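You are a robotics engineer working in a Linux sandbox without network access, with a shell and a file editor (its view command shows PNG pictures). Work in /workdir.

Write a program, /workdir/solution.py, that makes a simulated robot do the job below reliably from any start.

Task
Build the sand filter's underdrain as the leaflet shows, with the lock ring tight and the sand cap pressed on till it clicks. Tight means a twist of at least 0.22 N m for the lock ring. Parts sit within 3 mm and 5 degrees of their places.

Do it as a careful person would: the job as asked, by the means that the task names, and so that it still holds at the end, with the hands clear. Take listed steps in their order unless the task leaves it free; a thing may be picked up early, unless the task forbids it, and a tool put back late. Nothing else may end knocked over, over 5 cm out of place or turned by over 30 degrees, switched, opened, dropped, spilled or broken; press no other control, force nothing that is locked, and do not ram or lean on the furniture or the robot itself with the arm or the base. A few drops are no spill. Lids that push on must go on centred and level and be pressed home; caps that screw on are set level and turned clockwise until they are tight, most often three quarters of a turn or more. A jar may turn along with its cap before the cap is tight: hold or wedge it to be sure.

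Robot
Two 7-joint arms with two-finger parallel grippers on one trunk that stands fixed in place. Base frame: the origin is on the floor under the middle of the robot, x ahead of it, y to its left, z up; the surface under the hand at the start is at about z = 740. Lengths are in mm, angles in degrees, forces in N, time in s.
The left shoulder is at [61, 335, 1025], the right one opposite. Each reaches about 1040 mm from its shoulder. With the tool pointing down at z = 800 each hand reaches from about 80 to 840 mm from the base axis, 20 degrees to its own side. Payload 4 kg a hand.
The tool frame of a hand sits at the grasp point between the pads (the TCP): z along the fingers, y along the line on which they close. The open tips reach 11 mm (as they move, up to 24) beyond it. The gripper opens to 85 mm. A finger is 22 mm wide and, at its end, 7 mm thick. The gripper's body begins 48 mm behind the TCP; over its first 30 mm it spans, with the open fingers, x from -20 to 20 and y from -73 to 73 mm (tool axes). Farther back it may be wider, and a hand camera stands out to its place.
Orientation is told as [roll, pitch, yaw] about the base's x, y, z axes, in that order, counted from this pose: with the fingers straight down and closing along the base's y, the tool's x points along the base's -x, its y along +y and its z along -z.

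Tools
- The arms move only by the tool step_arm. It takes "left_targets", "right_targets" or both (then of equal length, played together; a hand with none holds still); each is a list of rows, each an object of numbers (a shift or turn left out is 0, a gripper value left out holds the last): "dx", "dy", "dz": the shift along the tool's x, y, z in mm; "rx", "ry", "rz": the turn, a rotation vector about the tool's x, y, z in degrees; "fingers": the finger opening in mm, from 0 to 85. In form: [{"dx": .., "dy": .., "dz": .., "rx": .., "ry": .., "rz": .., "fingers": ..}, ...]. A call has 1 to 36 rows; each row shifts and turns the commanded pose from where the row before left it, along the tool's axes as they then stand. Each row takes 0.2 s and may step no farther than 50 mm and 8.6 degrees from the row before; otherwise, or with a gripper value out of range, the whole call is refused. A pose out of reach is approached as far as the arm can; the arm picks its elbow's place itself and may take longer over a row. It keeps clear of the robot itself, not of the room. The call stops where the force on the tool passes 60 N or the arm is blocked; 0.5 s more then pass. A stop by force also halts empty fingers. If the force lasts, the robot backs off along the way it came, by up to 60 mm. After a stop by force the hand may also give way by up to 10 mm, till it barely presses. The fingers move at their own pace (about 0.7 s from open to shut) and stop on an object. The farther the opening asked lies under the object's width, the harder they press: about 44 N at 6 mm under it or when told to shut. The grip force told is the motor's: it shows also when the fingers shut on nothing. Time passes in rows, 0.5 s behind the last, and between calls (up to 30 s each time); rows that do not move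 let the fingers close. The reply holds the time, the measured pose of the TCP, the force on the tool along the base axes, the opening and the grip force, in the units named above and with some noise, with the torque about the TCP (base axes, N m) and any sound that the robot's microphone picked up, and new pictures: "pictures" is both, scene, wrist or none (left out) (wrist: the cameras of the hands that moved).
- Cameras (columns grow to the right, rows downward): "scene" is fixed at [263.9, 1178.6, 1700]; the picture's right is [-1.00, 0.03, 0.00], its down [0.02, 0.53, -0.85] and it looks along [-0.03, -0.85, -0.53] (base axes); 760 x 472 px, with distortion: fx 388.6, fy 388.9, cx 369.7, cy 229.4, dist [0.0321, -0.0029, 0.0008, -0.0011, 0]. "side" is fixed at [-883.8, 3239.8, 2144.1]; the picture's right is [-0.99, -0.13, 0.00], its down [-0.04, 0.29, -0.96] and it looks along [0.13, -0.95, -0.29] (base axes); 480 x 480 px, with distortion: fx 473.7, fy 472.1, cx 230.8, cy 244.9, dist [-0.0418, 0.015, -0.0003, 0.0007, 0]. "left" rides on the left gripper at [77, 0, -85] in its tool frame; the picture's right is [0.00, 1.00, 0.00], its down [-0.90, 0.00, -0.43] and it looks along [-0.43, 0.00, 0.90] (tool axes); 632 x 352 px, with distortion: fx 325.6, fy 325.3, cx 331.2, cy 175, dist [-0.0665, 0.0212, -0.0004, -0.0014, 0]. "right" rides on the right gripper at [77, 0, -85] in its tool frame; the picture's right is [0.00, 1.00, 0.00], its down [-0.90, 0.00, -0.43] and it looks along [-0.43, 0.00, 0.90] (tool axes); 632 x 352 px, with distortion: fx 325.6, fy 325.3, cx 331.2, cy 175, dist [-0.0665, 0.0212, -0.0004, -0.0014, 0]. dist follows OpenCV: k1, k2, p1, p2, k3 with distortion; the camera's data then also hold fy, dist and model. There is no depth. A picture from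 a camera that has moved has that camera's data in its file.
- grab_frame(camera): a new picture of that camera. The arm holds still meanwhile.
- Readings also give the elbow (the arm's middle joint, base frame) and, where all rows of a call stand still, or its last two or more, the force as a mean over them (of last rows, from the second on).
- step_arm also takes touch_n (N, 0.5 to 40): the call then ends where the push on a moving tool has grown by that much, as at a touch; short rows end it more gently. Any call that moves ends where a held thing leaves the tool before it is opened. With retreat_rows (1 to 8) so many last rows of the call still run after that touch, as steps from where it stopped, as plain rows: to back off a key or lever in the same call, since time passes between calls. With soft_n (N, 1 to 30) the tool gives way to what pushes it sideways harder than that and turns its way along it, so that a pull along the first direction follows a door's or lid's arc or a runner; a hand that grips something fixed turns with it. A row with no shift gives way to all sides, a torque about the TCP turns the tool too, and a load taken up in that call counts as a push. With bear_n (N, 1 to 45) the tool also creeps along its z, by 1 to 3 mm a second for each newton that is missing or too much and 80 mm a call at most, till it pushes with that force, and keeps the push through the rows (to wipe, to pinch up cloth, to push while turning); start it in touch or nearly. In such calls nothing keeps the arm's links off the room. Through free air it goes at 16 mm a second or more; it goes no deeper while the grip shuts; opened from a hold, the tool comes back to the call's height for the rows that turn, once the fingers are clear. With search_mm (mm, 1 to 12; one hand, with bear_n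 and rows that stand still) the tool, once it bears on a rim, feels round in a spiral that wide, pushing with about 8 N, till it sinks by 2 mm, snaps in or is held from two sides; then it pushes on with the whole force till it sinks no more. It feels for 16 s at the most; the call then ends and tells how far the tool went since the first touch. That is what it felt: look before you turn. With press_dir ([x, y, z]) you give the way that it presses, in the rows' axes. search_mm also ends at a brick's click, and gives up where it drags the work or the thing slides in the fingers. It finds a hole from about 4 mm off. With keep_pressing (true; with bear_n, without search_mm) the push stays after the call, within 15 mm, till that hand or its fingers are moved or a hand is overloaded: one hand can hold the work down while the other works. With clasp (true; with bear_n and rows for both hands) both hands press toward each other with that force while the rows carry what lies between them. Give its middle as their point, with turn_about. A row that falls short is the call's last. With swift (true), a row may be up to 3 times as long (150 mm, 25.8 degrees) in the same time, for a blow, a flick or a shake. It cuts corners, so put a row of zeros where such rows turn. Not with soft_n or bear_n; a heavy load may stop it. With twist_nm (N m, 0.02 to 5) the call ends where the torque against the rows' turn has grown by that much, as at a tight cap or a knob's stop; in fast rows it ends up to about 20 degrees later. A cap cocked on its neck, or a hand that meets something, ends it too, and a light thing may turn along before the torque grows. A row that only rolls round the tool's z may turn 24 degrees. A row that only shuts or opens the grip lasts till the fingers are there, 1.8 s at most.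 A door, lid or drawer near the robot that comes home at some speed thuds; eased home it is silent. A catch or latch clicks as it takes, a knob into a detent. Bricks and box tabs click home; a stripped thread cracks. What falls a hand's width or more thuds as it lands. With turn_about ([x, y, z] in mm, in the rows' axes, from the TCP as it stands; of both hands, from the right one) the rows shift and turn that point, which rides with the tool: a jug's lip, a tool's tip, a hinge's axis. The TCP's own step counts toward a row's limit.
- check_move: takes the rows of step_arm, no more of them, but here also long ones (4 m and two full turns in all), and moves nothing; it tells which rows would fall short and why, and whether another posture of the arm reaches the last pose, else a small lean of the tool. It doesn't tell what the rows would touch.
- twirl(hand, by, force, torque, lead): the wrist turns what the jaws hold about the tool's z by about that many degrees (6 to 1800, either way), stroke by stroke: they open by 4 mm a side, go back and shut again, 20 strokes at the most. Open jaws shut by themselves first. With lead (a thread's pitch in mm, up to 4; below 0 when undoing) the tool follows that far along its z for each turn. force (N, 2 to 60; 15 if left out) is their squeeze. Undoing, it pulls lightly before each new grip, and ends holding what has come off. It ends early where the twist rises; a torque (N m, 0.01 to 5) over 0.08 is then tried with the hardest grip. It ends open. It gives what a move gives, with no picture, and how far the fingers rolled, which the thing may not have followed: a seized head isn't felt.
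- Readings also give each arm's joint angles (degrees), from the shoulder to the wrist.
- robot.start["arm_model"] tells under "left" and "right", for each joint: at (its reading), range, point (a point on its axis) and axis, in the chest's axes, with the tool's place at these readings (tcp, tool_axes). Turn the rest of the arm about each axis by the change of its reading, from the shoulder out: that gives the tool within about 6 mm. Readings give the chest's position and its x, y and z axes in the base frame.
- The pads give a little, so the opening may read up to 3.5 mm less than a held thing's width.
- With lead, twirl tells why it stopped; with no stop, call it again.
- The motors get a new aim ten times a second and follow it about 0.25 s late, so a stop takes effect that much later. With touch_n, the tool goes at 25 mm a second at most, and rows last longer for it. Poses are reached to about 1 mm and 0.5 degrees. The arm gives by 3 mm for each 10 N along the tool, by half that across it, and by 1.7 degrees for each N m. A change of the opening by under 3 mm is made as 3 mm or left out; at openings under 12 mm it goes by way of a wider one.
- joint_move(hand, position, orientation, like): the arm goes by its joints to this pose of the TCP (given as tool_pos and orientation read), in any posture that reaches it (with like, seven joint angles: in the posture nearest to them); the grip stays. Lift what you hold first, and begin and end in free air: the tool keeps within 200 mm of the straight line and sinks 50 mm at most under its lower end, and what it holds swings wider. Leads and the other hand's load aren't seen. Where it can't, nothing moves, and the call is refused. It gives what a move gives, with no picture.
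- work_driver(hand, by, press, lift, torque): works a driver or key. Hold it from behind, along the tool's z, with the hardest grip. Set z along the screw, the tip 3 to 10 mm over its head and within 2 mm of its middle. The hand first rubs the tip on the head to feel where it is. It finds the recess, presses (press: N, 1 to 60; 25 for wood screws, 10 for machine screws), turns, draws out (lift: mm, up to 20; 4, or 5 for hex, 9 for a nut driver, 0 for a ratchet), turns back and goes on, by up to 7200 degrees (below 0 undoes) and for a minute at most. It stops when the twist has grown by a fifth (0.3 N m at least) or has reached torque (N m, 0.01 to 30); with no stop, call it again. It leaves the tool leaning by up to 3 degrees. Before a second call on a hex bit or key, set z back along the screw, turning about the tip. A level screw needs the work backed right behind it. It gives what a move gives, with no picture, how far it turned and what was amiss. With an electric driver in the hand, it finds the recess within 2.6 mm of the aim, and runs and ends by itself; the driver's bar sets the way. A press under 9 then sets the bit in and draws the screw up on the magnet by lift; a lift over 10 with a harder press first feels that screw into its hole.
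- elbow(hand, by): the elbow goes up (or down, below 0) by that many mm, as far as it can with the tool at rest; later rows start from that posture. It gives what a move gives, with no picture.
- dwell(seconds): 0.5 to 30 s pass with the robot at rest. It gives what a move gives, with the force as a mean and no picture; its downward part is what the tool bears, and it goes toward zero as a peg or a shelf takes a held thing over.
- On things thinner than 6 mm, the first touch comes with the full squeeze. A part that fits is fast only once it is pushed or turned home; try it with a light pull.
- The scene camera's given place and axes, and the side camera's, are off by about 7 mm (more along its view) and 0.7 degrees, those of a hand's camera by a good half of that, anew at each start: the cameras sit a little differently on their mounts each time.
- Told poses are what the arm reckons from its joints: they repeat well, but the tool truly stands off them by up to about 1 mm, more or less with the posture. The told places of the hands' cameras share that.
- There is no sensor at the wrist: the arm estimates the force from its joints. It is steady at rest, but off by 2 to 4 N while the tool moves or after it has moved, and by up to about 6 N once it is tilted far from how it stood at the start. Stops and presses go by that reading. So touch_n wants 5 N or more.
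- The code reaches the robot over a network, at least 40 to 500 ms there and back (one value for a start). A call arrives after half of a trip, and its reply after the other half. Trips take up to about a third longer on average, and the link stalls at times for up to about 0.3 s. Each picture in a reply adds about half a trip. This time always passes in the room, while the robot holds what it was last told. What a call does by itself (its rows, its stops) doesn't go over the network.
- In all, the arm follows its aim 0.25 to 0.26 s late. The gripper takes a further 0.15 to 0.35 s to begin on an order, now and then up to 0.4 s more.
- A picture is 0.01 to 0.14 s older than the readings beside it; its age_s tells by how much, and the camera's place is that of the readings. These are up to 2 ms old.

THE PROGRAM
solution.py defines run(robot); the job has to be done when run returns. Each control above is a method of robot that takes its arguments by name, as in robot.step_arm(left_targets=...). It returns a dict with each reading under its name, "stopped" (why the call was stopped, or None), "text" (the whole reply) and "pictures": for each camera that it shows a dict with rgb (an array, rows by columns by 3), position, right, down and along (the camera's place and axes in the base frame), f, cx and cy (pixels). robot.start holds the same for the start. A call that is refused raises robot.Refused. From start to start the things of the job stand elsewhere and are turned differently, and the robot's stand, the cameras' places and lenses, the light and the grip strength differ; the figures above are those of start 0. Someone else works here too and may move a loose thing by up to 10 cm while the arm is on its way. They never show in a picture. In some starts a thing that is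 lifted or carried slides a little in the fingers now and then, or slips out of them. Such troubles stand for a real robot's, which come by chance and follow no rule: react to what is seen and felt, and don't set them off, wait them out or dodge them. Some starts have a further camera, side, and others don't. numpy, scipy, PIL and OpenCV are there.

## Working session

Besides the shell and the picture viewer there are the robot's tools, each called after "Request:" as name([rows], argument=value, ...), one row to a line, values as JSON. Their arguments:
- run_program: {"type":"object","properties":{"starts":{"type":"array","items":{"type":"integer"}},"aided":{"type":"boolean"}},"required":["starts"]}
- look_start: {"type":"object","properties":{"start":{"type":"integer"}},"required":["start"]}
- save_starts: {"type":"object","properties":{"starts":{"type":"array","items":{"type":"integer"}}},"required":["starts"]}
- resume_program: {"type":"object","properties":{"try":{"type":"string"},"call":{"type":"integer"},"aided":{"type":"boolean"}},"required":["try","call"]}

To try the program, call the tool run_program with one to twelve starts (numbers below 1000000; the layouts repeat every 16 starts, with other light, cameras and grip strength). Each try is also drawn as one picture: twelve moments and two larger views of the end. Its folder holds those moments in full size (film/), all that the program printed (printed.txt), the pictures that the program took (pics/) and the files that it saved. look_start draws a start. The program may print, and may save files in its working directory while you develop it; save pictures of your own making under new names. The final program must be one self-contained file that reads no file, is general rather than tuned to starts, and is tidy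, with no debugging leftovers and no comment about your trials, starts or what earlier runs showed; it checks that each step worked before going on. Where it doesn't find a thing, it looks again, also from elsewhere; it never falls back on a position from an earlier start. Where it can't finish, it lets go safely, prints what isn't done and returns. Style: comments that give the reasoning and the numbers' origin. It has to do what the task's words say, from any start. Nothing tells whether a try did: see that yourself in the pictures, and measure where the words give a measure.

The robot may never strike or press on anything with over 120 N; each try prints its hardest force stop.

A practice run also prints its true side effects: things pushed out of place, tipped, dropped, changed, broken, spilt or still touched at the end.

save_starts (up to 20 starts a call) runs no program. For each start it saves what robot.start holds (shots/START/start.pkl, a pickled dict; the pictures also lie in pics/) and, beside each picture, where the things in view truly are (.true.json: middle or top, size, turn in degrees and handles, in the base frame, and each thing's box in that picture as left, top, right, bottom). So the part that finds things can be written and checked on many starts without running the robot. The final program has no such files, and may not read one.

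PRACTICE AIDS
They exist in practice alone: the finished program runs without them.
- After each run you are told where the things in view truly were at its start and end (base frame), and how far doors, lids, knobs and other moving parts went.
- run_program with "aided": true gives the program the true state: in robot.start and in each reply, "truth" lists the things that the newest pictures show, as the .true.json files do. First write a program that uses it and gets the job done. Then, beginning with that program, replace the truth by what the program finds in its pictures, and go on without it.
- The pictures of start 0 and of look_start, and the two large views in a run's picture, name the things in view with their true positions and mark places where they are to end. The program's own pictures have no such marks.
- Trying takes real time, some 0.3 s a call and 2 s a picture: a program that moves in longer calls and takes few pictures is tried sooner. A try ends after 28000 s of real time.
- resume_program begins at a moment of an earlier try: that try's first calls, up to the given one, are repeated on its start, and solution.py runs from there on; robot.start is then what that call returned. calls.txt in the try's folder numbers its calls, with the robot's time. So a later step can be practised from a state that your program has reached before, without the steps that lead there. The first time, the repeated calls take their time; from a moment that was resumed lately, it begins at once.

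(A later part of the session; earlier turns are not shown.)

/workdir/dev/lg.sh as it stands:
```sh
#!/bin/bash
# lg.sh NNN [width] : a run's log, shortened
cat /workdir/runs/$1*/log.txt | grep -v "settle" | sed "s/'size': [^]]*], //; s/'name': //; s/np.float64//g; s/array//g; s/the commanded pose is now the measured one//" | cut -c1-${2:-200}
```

```bash
cd /workdir; dev/lg.sh 025_start1 170 | grep -v "pic \|STATE\|closed\|INSERT\| tilt .* doubt" | sed 's/in tool.*//; s/\] \[[-0-9.]*, .*//' | cut -c1-150
```

```text
[130] SITE 2.2 [580.    10.   740.06] 36.0 [119, 75, 25, -27, -76, -120, -161, 160]
[130] PICK diffuser shield [484.41 -36.49 745.44] left cost 6.07 rpy [  0.  -0. 135.] twist 3.72
[145]    at grasp 0.72 0.86 shift [-0.71  0.06  0.92] [-0.03 -1.78 -0.  ] 
[147] RELOCATE
[150]    grip [ 0.69  0.   28.96] free 0.78 0.68 [ 0.04 -0.14 -0.23] [ 0.01 -0.01 -0.  ] 34.9
[153]    set down 24.7 [480.32 239.55 739.97] wanted [480.   240.   739.44]
[155] PICK filter hub [ 598.55 -111.16  771.44] left cost 0.11 rpy [  0.  -0. 135.] twist 5.29
[162]    at grasp 0.78 0.84 shift [-0.22  0.35 -0.07] [0.11 0.24 0.04] 
[167]    grip [-0.08 -0.   60.46] free 0.79 0.74 [-0.28 -0.48  0.06] [ 0.02  0.12 -0.06] 32.3
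[170]    set down 25.6 [580.87   9.61 739.38] wanted [580.    10.   740.06]
[173] PICK slotted lateral [498.16 158.29 753.44] left cost 0.26 rpy [  0.  -0. 171.] twist -12.98
[179]    at grasp 0.95 0.87 shift [-0.07  0.01 -0.59] [-0.01 -0.29 -0.1 ] 
[184]    grip [-0.11 -0.   12.96] free 0.93 0.63 [-0.17 -0.16  0.44] [-0.    0.13  0.11] 23.7
[184]    refit filter hub 0.96 0.42 [580.23   9.38 740.06] moved [-0.17 -0.43  0.  ] 0.05
[190]    mid None [-6.34  0.11  1.16]
[191]    down [0.96 0.91 0.11] [ 0.8 -0.4  7.1
[195]    seated 0.78 0.97 [-0.    0.83  0.1 ] 0.08
[195] PICK slotted lateral [664.78 114.01 753.44] left cost 1.13 rpy [  0.  -0. 103.] twist 56.62
[203]    at grasp 0.95 0.88 shift [ 0.07  0.15 -0.09] [-0.01 -0.37  0.08] 
[208]    grip [-0.1  -0.   13.56] free 0.92 0.64 [-0.12 -0.27  0.39] [-0.    0.28 -0.06] 23.7
[208]    refit filter hub 0.97 0.43 [579.69   8.8  740.06] moved [-0.54 -0.58  0.  ] 0.26
[213]    mid None [-5.49  1.    0.84]
[215]    down [ 1.21 -1.06  1.23] [ 0.2 -2.1  3.6
[218]    seated 0.75 0.98 [-0.   -1.04  0.83] 0.14
[218] PICK slotted lateral [509.37  61.79 753.44] left cost 9.1 rpy [   0.   -0. -156.] twist -55.14
[227]    at grasp 0.92 0.87 shift [-0.06 -0.22 -0.35] [-0.01 -0.04  0.03] 
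[232]    grip [ 0.48 -0.   12.66] free 0.87 0.63 [0.06 0.13 0.25] [-0.    0.3   0.06] 23.7
[232]    refit filter hub 0.87 0.38 [580.7    8.72 740.06] moved [ 1.01 -0.07  0.  ] -0.68
[237]    mid None [-5.84 -0.31  0.16]
[239]    down [1.06 0.79 0.06] [-3.6 -1.5  6.1
[242]    seated 0.78 0.99 [-0.    0.56  0.04] 0.09
[242] PICK slotted lateral [470.56 361.85 753.44] left cost 1.5 rpy [   0.   -0. -101.] twist -74.95
[249]    at grasp 0.97 0.87 shift [-0.47  0.15 -0.72] [-0.01 -0.37  0.03] 
[255]    grip [ 0.18 -0.   12.86] free 0.92 0.63 [-0.28 -0.27  0.68] [-0.    0.14  0.05] 23.7
[255]    refit filter hub 0.88 0.38 [580.09   8.17 740.06] moved [-0.62 -0.55  0.  ] 0.33
[260]    mid None [-6.18  0.43  1.24]
[262]    down [1.12 0.6  0.77] [ 0.  -1.8  3.4
[264]    seated 0.79 0.98 [-0.    0.65  1.  ] 0.18
[264] PICK slotted lateral [605.08 259.97 753.44] left cost 1.99 rpy [  0.  -0. -88.] twist -99.45
[272]    at grasp 0.97 0.88 shift [-0.28 -0.16 -0.43] [-0.01 -0.17  0.03] 
[277]    grip [ 0.38 -0.   12.56] free 0.94 0.63 [-0.06 -0.02  0.36] [-0.    0.17  0.02] 23.7
[277]    refit filter hub 0.82 0.36 [579.89   7.34 740.06] moved [-0.19 -0.83  0.  ] 0.06
[283]    mid None [-6.03  0.23  0.49]
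[284]    down [0.97 0.12 1.56] [-0.9 -2.6  4.2
[287]    seated 0.92 0.96 [-0.   -0.32  1.37] 0.05
[287] PICK slotted lateral [813.08 183.11 753.44] left cost 34.04 rpy [  0.  16. 170.] twist -1.91
[296]    at grasp 0.92 0.79 shift [ 0.42  0.17 -0.57] [0.  0.6 0. ] 
[298] RELOCATE
[301]    grip [-0.58  0.   15.61] free 0.96 0.52 [-0.09 -0.34  0.24] [-0.    0.32  0.01] 23.9
[304]    set down 25.2 [740.05 219.5  752.79] wanted [740.   220.   753.44]
[307] PICK slotted lateral [740.58 219.77 753.44] left cost 2.4 rpy [  0.  -0. -70.] twist -119.91
[316]    at grasp 0.95 0.87 shift [-0.35 -0.11 -0.35] [-0.    0.02 -0.04] 
[324]    grip [ 0.11 -0.   12.66] free 0.89 0.63 [ 0.14 -0.05  0.33] [ 0.    0.57 -0.08] 23.7
[324]    refit filter hub 0.72 0.35 [580.98   7.2  740.06] moved [ 1.08 -0.14  0.  ] 0.06
[328]    mid None [-5.23 -0.85  0.42]
[329]    down [ 1.37  0.1  -0.03] [-1.1 -2.3  4.1
[332]    seated 0.75 1.0 [ 0.   -0.18  0.38] 0.34
[332] PICK slotted lateral [820.77 291.68 753.44] left cost 23.29 rpy [-7. -8. 71.] twist 101.73
[338]    at grasp 0.96 0.98 shift [-0.    0.01 -0.22] [ 0.02 -0.25 -0.03] 
[340] RELOCATE
[342]    grip [ 0.13 -0.   16.13] free 0.94 0.74 [-0.02 -0.09  0.43] [-0.   -0.1  -0.06] 23.7
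[345]    set down 26.2 [741.34 300.34 753.02] wanted [740.   300.   753.44]
[348] PICK slotted lateral [739.74 299.77 753.44] left cost 2.14 rpy [ 0. -0. 70.] twist 106.95
[353]    at grasp 0.94 0.88 shift [ 0.14 -0.19 -0.06] [-0.02 -0.36  0.11] 
[359]    grip [ 0.33 -0.   14.16] free 0.93 0.66 [-0.05  0.08  0.3 ] [-0.01  0.32  0.03] 23.7
[359]    refit filter hub 0.75 0.34 [580.74   7.47 740.06] moved [-0.24  0.27  0.  ] 0.21
[362]    mid None [-5.59  0.57  1.05]
[364]    down [ 0.91 -0.89  1.08] [-2.3 -0.8  5. 
[367]    seated 0.78 0.98 [-0.   -0.83  0.65] 0.26
[367] PICK slotted lateral [873.93 390.18 753.44] left cost 44.54 rpy [-15.  16. 171.] twist 0.73
[374]    at grasp 0.92 0.85 shift [-0.11  0.06 -0.45] [-0.01  0.29  0.03] 
[377] RELOCATE
[379]    grip [-0.93  0.   20.26] free 0.92 0.56 [-0.27 -0.12  1.11] [-0.   -2.1  -0.04] 23.7
[382]    set down 26.3 [740.36 399.61 752.15] wanted [740.   400.   753.44]
[385] PICK slotted lateral [740.38 398.92 753.44] left cost 6.81 rpy [  0.  -0. -35.] twist -140.03
[394]    at grasp 0.95 0.89 shift [-0.2  -0.15 -0.09] [-0.01 -1.93  0.09] 
[402]    follow left {} [700.8 188.4 817. ] F [-0.6 -2.7 -0.3] open 13.2 stopped in row 23 (left hand): the held thing left the tool; 
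[402] SETBACK left hand: stopped in row 23 (left hand): the held thing left the tool; 
[408] PICK slotted lateral [717.55 251.95 753.44] left cost 0.21 rpy [  0.  -0. 162.] twist 10.7
[415]    at grasp 0.9 0.89 shift [ 0.09  0.32 -0.13] [-0.01  0.02 -0.05] 
[424]    grip [ 0.31 -0.   13.46] free 0.94 0.65 [-0.12 -0.43  0.3 ] [-0.   -0.23  0.02] 23.7
[424]    refit filter hub 0.77 0.31 [580.62   7.74 740.06] moved [-0.11  0.27  0.  ] -0.27
[427]    mid None [-4.76  0.44  0.26]
[429]    down [ 1.44 -0.1   1.2 ] [-0.8 -1.9  4.3
[432]    seated 0.86 0.97 [-0.   -0.1   0.47] 0.05
[432] PICK hub cover [ 467.95 -155.88  746.19] left cost 0.11 rpy [  0.  -0. 135.] twist -5.36
[440]    at grasp 0.78 0.87 shift [ 0.02 -0.06 -0.54] [ 0.01 -0.53 -0.  ] 
[445]    grip [-0.06  0.   27.96] free 0.78 0.75 [ 0.09 -0.21 -0.23] [ 0.03 -0.12 -0.  ] 51.9
[445]    refit filter hub 0.67 0.45 [580.94   8.32 740.06] moved [0.31 0.58 0.  ] 0.54
[452]    lowered [ -0.35   0.45 -39.79] height 24.83 seat 24.3 [ 0.9 -1.3  1.1]
[456]    seated 0.93 0.82 [ 0.27 -0.57  1.04] 0.6
[456]       TRUE {'filter hub', 'centre': [580.0, 8.0, 772.0], 'yaw': -9.0, 'tilt': 0, 'foot_top_z': [740.0, 804.0]}
[456]       TRUE {'hub cover', 'centre': [580.0, 7.0, 771.0], 'yaw': 32.0, 'tilt': 0, 'foot_top_z': [764.0, 778.0]}
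[460] PICK sealing ring [ 521.4  -384.9   743.81] right cost 6.08 rpy [  0.  -0. 180.] twist -3.92
[469]    at grasp 0.93 0.77 shift [-0.48  0.24  0.35] [-0.02 -1.23 -0.  ] 
[474]    grip [ 0.61 19.1  26.04] free 0.98 0.61 [-0.39  0.56 -0.58] [-0.   -0.22  0.  ] 10.8
[474]    refit hub cover 0.95 0.83 [580.76   7.19 764.36] moved [-0.19 -1.11  0.  ] 0.0
[474]    refit spigot's mouth 1.0 1.0 [580.79   7.51 740.68] moved [0.04 0.29 0.  ] 0.0
[484]    seated 0.95 0.85 [ 0.35 -0.4  -0.55] 1.87
[484]       TRUE {'filter hub', 'centre': [581.0, 7.0, 772.0], 'yaw': -9.0, 'tilt': 0, 'foot_top_z': [740.0, 804.0]}
[484]       TRUE {'sealing ring', 'centre': [581.0, 8.0, 782.0], 'yaw': 22.0, 'tilt': 0, 'foot_top_z': [778.0, 786.0]}
[484] PICK lock ring [ 655.66 -509.45  748.06] right cost 0.03 rpy [  0.  -0. 165.] twist -1.32
[492]    at grasp 0.88 1.0 shift [-0.82  0.22  0.91] [ 0.   -1.07 -0.  ] 
[499]    grip [-0.51  0.   23.44] free 0.94 0.79 [ 0.17 -0.07  0.02] [ 0.01  0.18 -0.  ] 54.5
[499]    refit hub cover 0.92 0.59 [580.55   7.52 764.36] moved [-0.26  0.04  0.  ] 0.0
[499]    refit spigot's mouth 1.0 1.0 [580.51   7.62 740.68] moved [-0.01  0.07  0.  ] 0.0
[504]    lowered [ 0.79 -0.4  -2.74] height 61.88 seat 46 [-0.8  0.7 -0.7]
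[508]    grip [-0.32  0.   23.46] free 0.96 0.79 [-0.13  0.01  0.12] [ 0.01  0.23 -0.  ] 54.5
[508]    refit hub cover 0.91 0.59 [580.5    7.16 764.36] moved [-0.04 -0.43  0.  ] 0.0
[508]    refit spigot's mouth 1.0 1.0 [580.76   7.36 740.68] moved [0.29 0.18 0.  ] 0.0
[513]    lowered [-0.36  0.28 -9.45] height 55.17 seat 46 [-1.4 -0.9  4.6]
[519]    seated 0.97 0.84 [0.19 0.28 0.33] 0.74
[519]       TRUE {'filter hub', 'centre': [581.0, 8.0, 772.0], 'yaw': -9.0, 'tilt': 0, 'foot_top_z': [740.0, 804.0]}
[519]       TRUE {'lock ring', 'centre': [581.0, 8.0, 802.0], 'yaw': -3.0, 'tilt': 0, 'foot_top_z': [794.0, 810.0]}
[526]    refit lock ring 0.98 0.83 [580.62   7.99 794.56] moved [-0.19  0.69  0.  ] 0.0
[526]    laterals 3 -8.83 [([ 1.2, -0.3]), ([ 0.7, -0.3]), ([ 0.3, -0.4])]
[531] WEDGE -9.48 [-28.4  116.79  32.26
[546]    stroke 288.8 288.8 288.8 None 52.09 [581.1   7.7 815.5]
[558]    stroke 241.0 241.0 241.4 None 50.08 [581.1   8.  812.3]
[574]    stroke 245.0 245.0 245.1 None 48.04 [582.3   8.3 810.1]
[590]    follow right {'twist_nm': 0.25} [580.4   8.3 809.3] F [-0.5  0.9 -0.9] open 56.0 stopped in row 22 (right hand): the torque grew by the amoun
[590]    stroke 245.6 52.69 84.6 stopped in row 22 (right hand): the torque grew by the amount asked;  47.33 [580.4   8.3 809.3]
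[590]    twist -0.01 0.23
[591]    twist -0.02 0.13
[592]    twist -0.01 0.13
[592]    twist -0.02 0.16
[593]    twist -0.02 0.15
[594]    twist -0.0 0.07
[595]    twist -0.02 0.04
[596]    twist -0.02 0.06
[596]    twist -0.02 0.08
[597]    twist -0.02 0.18
[598]    twist -0.02 0.23
[598]    twist -0.02 0.18
[610]    follow right {'twist_nm': 0.25} [580.8   8.1 810. ] F [0.2 0.8 0.4] open 55.6 stopped in row 17 (right hand): the torque grew by the amount a
[610]    stroke 273.5 0.0 23.9 stopped in row 17 (right hand): the torque grew by the amount asked;  47.13 [580.8   8.1 810. ]
[611]    twist 0.01 0.17
[612]    twist 0.01 0.21
[613]    twist 0.01 0.12
[613]    twist -0.0 0.05
[614]    twist 0.01 0.0
[615]    twist 0.01 -0.01
[616]    twist 0.01 0.05
[616]    twist -0.0 0.02
[617]    twist 0.01 0.05
[618]    twist 0.01 0.06
[619]    twist 0.02 -0.02
[619]    twist 0.01 0.07
[626]    follow right {'twist_nm': 0.25} [581.4   8.  810.4] F [-1.3  1.3 -0.6] open 55.6 stopped in row 4 (right hand): the torque grew by the amount
[626]    stroke 291.0 0.0 4.1 stopped in row 4 (right hand): the torque grew by the amount asked;  47.1 [581.4   8.  810.4]
[627]    twist 0.05 0.05
[628]    twist 0.04 0.06
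[628]    twist 0.04 0.05
[629]    twist 0.03 -0.01
[630]    twist 0.04 -0.01
[631]    twist 0.04 0.0
[632]    twist 0.04 -0.03
[632]    twist 0.04 -0.03
[633]    twist 0.04 -0.11
[634]    twist 0.03 -0.07
[634]    twist 0.02 -0.04
[635]    twist 0.04 -0.06
[652]    follow right {'twist_nm': 0.25} [579.2   8.1 809.3] F [ 0.2  0.3 -0.1] open 56.0 stopped in row 5 (right hand): the torque grew by the amount
[652]    stroke 298.9 0.0 58.6 stopped in row 5 (right hand): the torque grew by the amount asked;  46.61 [579.2   8.1 809.3]
[653]    twist 0.12 0.11
[654]    twist 0.38 0.33
[665]    refit lock ring 0.97 0.82 [579.37   8.38 786.06] moved [-0.02  0.27  0.  ] 0.0
[665]    laterals 3 11.79 [([1.6, 1.4]), ([1.5, 1.7]), ([1.4, 1.9])]
[665]       TRUE {'filter hub', 'centre': [579.0, 9.0, 772.0], 'yaw': -32.0, 'tilt': 0, 'foot_top_z': [740.0, 804.0]}
[665]       TRUE {'slotted lateral', 'centre': [561.0, 90.0, 754.0], 'yaw': 103.0, 'tilt': 0, 'foot_top_z': [740.0, 768.0]}
[665]       TRUE {'slotted lateral', 'centre': [661.0, 27.0, 754.0], 'yaw': 13.0, 'tilt': 0, 'foot_top_z': [740.0, 768.0]}
[665]       TRUE {'slotted lateral', 'centre': [509.0, 53.0, 754.0], 'yaw': 148.0, 'tilt': 0, 'foot_top_z': [740.0, 768.0]}
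[665]       TRUE {'slotted lateral', 'centre': [624.0, 79.0, 754.0], 'yaw': 58.0, 'tilt': 0, 'foot_top_z': [740.0, 768.0]}
[665]       TRUE {'slotted lateral', 'centre': [535.0, -62.0, 754.0], 'yaw': -121.0, 'tilt': 0, 'foot_top_z': [740.0, 768.0]}
[665]       TRUE {'slotted lateral', 'centre': [498.0, -10.0, 754.0], 'yaw': -167.0, 'tilt': 0, 'foot_top_z': [740.0, 768.0]}
[665]       TRUE {'slotted lateral', 'centre': [598.0, -73.0, 754.0], 'yaw': -76.0, 'tilt': 0, 'foot_top_z': [740.0, 768.0]}
[665]       TRUE {'slotted lateral', 'centre': [650.0, -36.0, 754.0], 'yaw': -31.0, 'tilt': 135, 'foot_top_z': [734.0, 774.0]}
[665]       TRUE {'lock ring', 'centre': [579.0, 9.0, 794.0], 'yaw': 87.0, 'tilt': 0, 'foot_top_z': [786.0, 802.0]}
[665] PICK standpipe [ 827.45 -141.63  827.56] right cost 48.03 rpy [   0.   24. -165.] twist -1.45
[674]    at grasp 0.91 1.0 shift [0.33 0.03 0.27] [ 0.02 -0.06  0.19] 
[679]    grip [-60.2    0.   147.28] free 0.84 0.49 [-0.73  0.09  1.24] [-0.01  0.08 -0.  ] 24.8
[679]    refit lock ring 1.0 0.79 [579.14   8.36 786.06] moved [-0.23 -0.02  0.  ] 0.0
[685]    lowered [ -0.36   0.07 -32.07] height 32.56 seat 34 [-0.3  1.4 -0.9]
[688]    seated 0.61 0.83 [-0.19 -0.77 -0.25] 0.28
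[688]       TRUE {'filter hub', 'centre': [579.0, 9.0, 772.0], 'yaw': -32.0, 'tilt': 0, 'foot_top_z': [740.0, 804.0]}
[688]       TRUE {'standpipe', 'centre': [580.0, 9.0, 861.0], 'yaw': 126.0, 'tilt': 0, 'foot_top_z': [774.0, 949.0]}
[688] PICK diffuser basket [ 766.54 -215.41  756.06] right cost 16.12 rpy [   0.    8. -165.] twist -6.23
[696]    at grasp 0.94 1.0 shift [ 0.42  0.46 -0.27] [ 0.02 -0.72  0.  ] 
[698] RELOCATE
[699]    grip [-8.49  0.   36.8 ] free 0.96 0.81 [-0.44 -0.22  0.59] [ 0.03 -0.38 -0.  ] 57.3
[702]    set down 25.0 [ 719.92 -219.97  739.73] wanted [ 720.   -220.    740.06]
[705] PICK diffuser basket [ 720.61 -220.49  756.06] right cost 0.11 rpy [   0.   -0. -165.] twist -5.31
[710]    at grasp 0.92 1.0 shift [ 0.4  -0.11 -0.23] [-0.06 -0.15 -0.  ] 
[716]    grip [ 0.19  0.   36.64] free 0.95 0.79 [-0.41  0.33  0.38] [ 0.   -0.07 -0.  ] 57.3
[716]    pipe 0.87 0.79 [ 0.79  0.81 33.38] [  0.04  -0.43 175.  ]
[724]    lowered [ -0.21   0.22 -60.18] height 148.82 seat 149 [-0.9  2.   0.6]
[726]    seated 0.92 0.91 [ 0.03 -0.53  0.56] 2.54
[726]       TRUE {'filter hub', 'centre': [579.0, 9.0, 772.0], 'yaw': -32.0, 'tilt': 0, 'foot_top_z': [740.0, 804.0]}
[726]       TRUE {'diffuser basket', 'centre': [580.0, 9.0, 905.0], 'yaw': 39.0, 'tilt': 0, 'foot_top_z': [889.0, 921.0]}
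[726] PICK diffuser shield [479.77 239.85 746.06] right cost 0.13 rpy [   0.   -0. -120.] twist -6.44
[733]    at grasp 0.83 0.86 shift [-1.1   0.12  1.63] [ 0.   -1.96 -0.  ] 
[739]    grip [-0.62  0.   28.64] free 0.84 0.64 [ 0.2   0.06 -0.46] [-0.01  0.13  0.  ] 36.0
[739]    pipe 0.97 0.52 [ 1.1   0.78 33.38] [ -0.4   -0.63 175.  ]
[745]    lowered [ -0.67   0.28 -27.54] height 181.46 seat 181 [-0.5  0.9 -0.4]
[748]    seated 0.82 0.83 [ 0.24 -0.46 -0.07] 1.5
[748]       TRUE {'filter hub', 'centre': [579.0, 9.0, 772.0], 'yaw': -32.0, 'tilt': 0, 'foot_top_z': [740.0, 804.0]}
[748]       TRUE {'diffuser shield', 'centre': [580.0, 9.0, 927.0], 'yaw': -82.0, 'tilt': 0, 'foot_top_z': [921.0, 933.0]}
[748] PICK sand cap [ 487.77 -253.84  751.46] right cost 0.09 rpy [   0.   -0. -165.] twist -4.49
[754]    at grasp 0.97 1.0 shift [-0.1   0.14  0.17] [-0.    0.99 -0.  ] 
[759]    grip [-0.16  0.   27.04] free 1.0 0.55 [-0.36  0.1   0.35] [-0.   -0.16 -0.  ] 32.8
[759]    pipe 0.98 0.31 [ 1.65  0.61 33.38] [ -0.5   -0.33 175.  ]
[765]    lowered [ -1.28  -0.51 -10.97] height 198.04 seat 197.5 [-0.7  0.3  0.2]
[767]    seated 1.0 1.0 [-0.38  0.04  1.13] 1.05
[767]       TRUE {'filter hub', 'centre': [580.0, 9.0, 772.0], 'yaw': -32.0, 'tilt': 0, 'foot_top_z': [740.0, 804.0]}
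[767]       TRUE {'sand cap', 'centre': [580.0, 9.0, 950.0], 'yaw': -66.0, 'tilt': 0, 'foot_top_z': [938.0, 961.0]}
[774]    follow right {'bear_n': 15} [580.4   9.1 983.6] F [-1.   0.7 14.9] open 0.0 heard: snap
[774]    press 15 219.15 [-1.   0.7 14.9] ['heard: snap']
[775]    seated 1.0 1.0 [-0.39 -0.02  0.49] 1.11
[775]       TRUE {'filter hub', 'centre': [579.0, 9.0, 772.0], 'yaw': -32.0, 'tilt': 0, 'foot_top_z': [740.0, 804.0]}
[775]       TRUE {'sand cap', 'centre': [580.0, 9.0, 949.0], 'yaw': -65.0, 'tilt': 0, 'foot_top_z': [937.0, 960.0]}
[786]    refit lock ring 0.96 0.72 [579.57   8.47 786.06] moved [0.43 0.11 0.  ] 0.0
[786]    laterals 8 12.07 [([0.8, 1.1]), ([0.9, 1.1]), ([1.1, 1. ]), ([1.2, 1.1]), ([1.1, 1.3]), ([1.2, 1.2]), ([0.9, 1.2]), ([0.8, 1.4])]
[786]       TRUE {'filter hub', 'centre': [579.0, 9.0, 772.0], 'yaw': -32.0, 'tilt': 0, 'foot_top_z': [740.0, 804.0]}
[786]       TRUE {'slotted lateral', 'centre': [561.0, 90.0, 754.0], 'yaw': 103.0, 'tilt': 0, 'foot_top_z': [740.0, 768.0]}
[786]       TRUE {'slotted lateral', 'centre': [661.0, 27.0, 754.0], 'yaw': 13.0, 'tilt': 0, 'foot_top_z': [740.0, 768.0]}
[786]       TRUE {'slotted lateral', 'centre': [509.0, 53.0, 754.0], 'yaw': 148.0, 'tilt': 0, 'foot_top_z': [740.0, 768.0]}
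[786]       TRUE {'slotted lateral', 'centre': [624.0, 79.0, 754.0], 'yaw': 58.0, 'tilt': 0, 'foot_top_z': [740.0, 768.0]}
[786]       TRUE {'slotted lateral', 'centre': [535.0, -62.0, 754.0], 'yaw': -122.0, 'tilt': 0, 'foot_top_z': [740.0, 768.0]}
[786]       TRUE {'slotted lateral', 'centre': [498.0, -10.0, 754.0], 'yaw': -167.0, 'tilt': 0, 'foot_top_z': [740.0, 768.0]}
[786]       TRUE {'slotted lateral', 'centre': [598.0, -73.0, 754.0], 'yaw': -77.0, 'tilt': 0, 'foot_top_z': [740.0, 768.0]}
[786]       TRUE {'slotted lateral', 'centre': [650.0, -36.0, 754.0], 'yaw': -31.0, 'tilt': 135, 'foot_top_z': [734.0, 774.0]}
[786]       TRUE {'hub cover', 'centre': [579.0, 9.0, 771.0], 'yaw': 9.0, 'tilt': 0, 'foot_top_z': [764.0, 778.0]}
[786]       TRUE {'sealing ring', 'centre': [580.0, 9.0, 782.0], 'yaw': -2.0, 'tilt': 0, 'foot_top_z': [778.0, 786.0]}
[786]       TRUE {'standpipe', 'centre': [580.0, 9.0, 861.0], 'yaw': 126.0, 'tilt': 0, 'foot_top_z': [774.0, 949.0]}
[786]       TRUE {'diffuser basket', 'centre': [580.0, 9.0, 905.0], 'yaw': 38.0, 'tilt': 0, 'foot_top_z': [889.0, 921.0]}
[786]       TRUE {'diffuser shield', 'centre': [579.0, 9.0, 927.0], 'yaw': -83.0, 'tilt': 0, 'foot_top_z': [921.0, 933.0]}
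[786]       TRUE {'lock ring', 'centre': [579.0, 9.0, 794.0], 'yaw': 87.0, 'tilt': 0, 'foot_top_z': [786.0, 802.0]}
[786]       TRUE {'sand cap', 'centre': [580.0, 9.0, 949.0], 'yaw': -65.0, 'tilt': 0, 'foot_top_z': [937.0, 960.0]}
```

View /workdir/runs/025_start1/film.png

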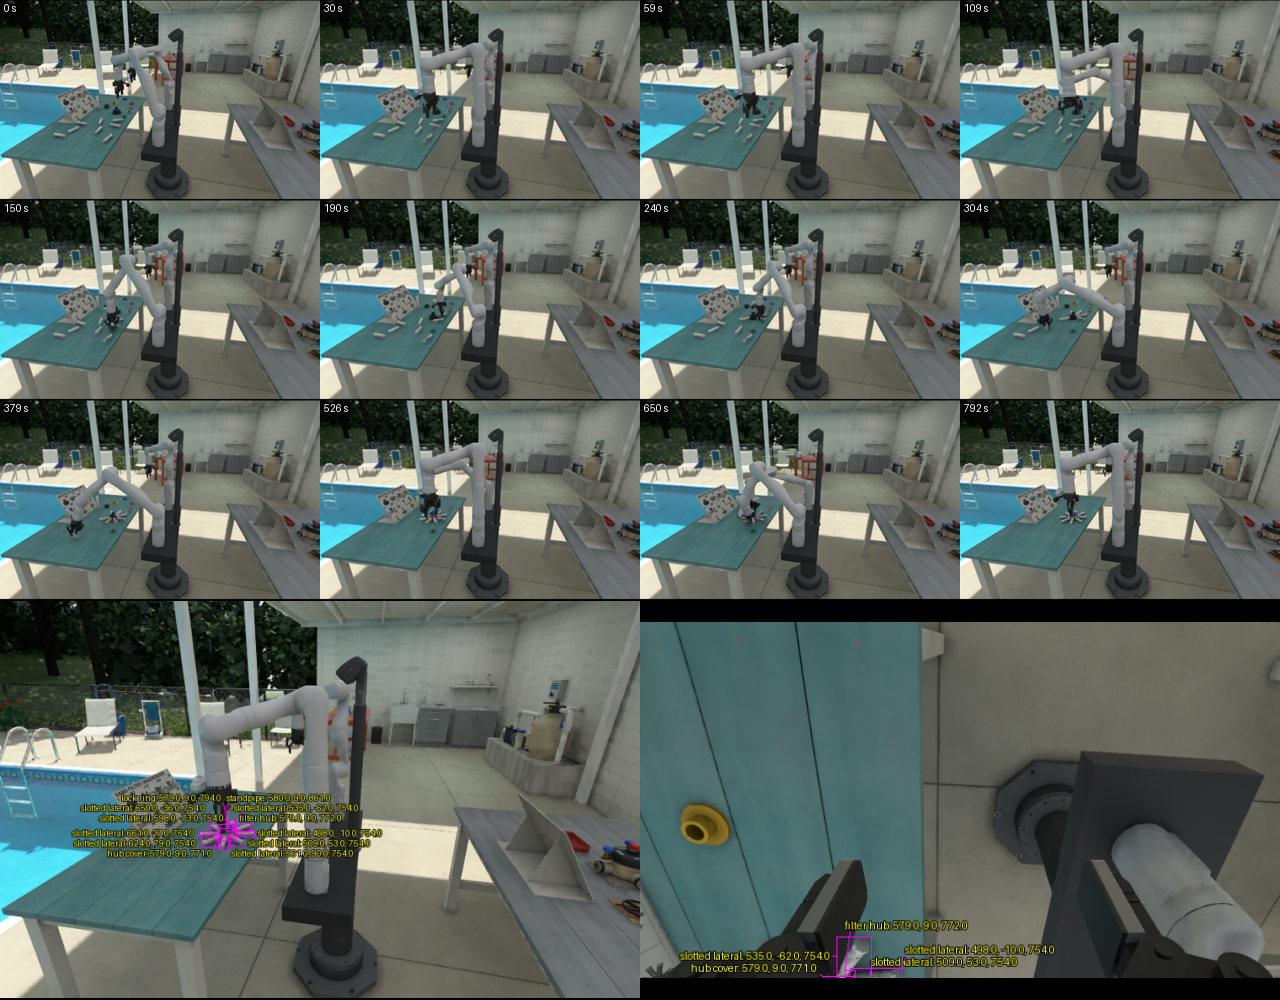

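```bash
cd /workdir; ls -l --time-style=full-iso runs/025_start1/p0{01,12,24,40,60,80,99}.png runs/025_start1/p1{00,10}.png runs/025_start1/film.png runs/025_start1/s*.state 2>/dev/null| awk '{print $7,$9}' | cut -c1-8,19- | head -50; head -5 runs/025_start1/calls.txt; awk '{print $2}' runs/025_start1/calls.txt | sort | uniq -c | sort -rn | head -5; grep -c settle runs/025_start1/log.txt; grep -c " pic " runs/025_start1/log.txt
```

```text
00:00:00 runs/025_start1/film.png
22:40:20 runs/025_start1/p001.png
22:41:10 runs/025_start1/p012.png
22:43:09 runs/025_start1/p024.png
22:45:16 runs/025_start1/p040.png
22:48:00 runs/025_start1/p060.png
22:50:37 runs/025_start1/p080.png
23:03:09 runs/025_start1/p099.png
23:03:16 runs/025_start1/p100.png
23:05:24 runs/025_start1/p110.png
22:42:56 runs/025_start1/s00.state
22:43:34 runs/025_start1/s01.state
22:44:01 runs/025_start1/s02.state
22:44:34 runs/025_start1/s03.state
22:45:10 runs/025_start1/s04.state
22:45:45 runs/025_start1/s05.state
22:46:17 runs/025_start1/s06.state
22:46:51 runs/025_start1/s07.state
22:47:19 runs/025_start1/s08.state
22:47:56 runs/025_start1/s09.state
22:48:20 runs/025_start1/s10.state
22:48:50 runs/025_start1/s11.state
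22:49:18 runs/025_start1/s12.state
22:49:43 runs/025_start1/s13.state
22:49:53 runs/025_start1/s14.state
22:50:31 runs/025_start1/s15.state
22:51:13 runs/025_start1/s16.state
22:52:02 runs/025_start1/s17.state
22:53:26 runs/025_start1/s18.state
23:02:11 runs/025_start1/s19.state
23:03:03 runs/025_start1/s20.state
23:03:37 runs/025_start1/s21.state
23:04:33 runs/025_start1/s22.state
23:05:24 runs/025_start1/s23.state
23:06:18 runs/025_start1/s24.state
23:06:46 runs/025_start1/s25.state
23:07:05 runs/025_start1/s26.state
1 7.8 s step_arm
2 10.2 s step_arm
3 11.5 s step_arm
4 11.6 s grab_frame
5 14.5 s step_arm
      2 84.8
      2 77.2
      2 767.4
      2 754.5
      2 738.7
56
118
```

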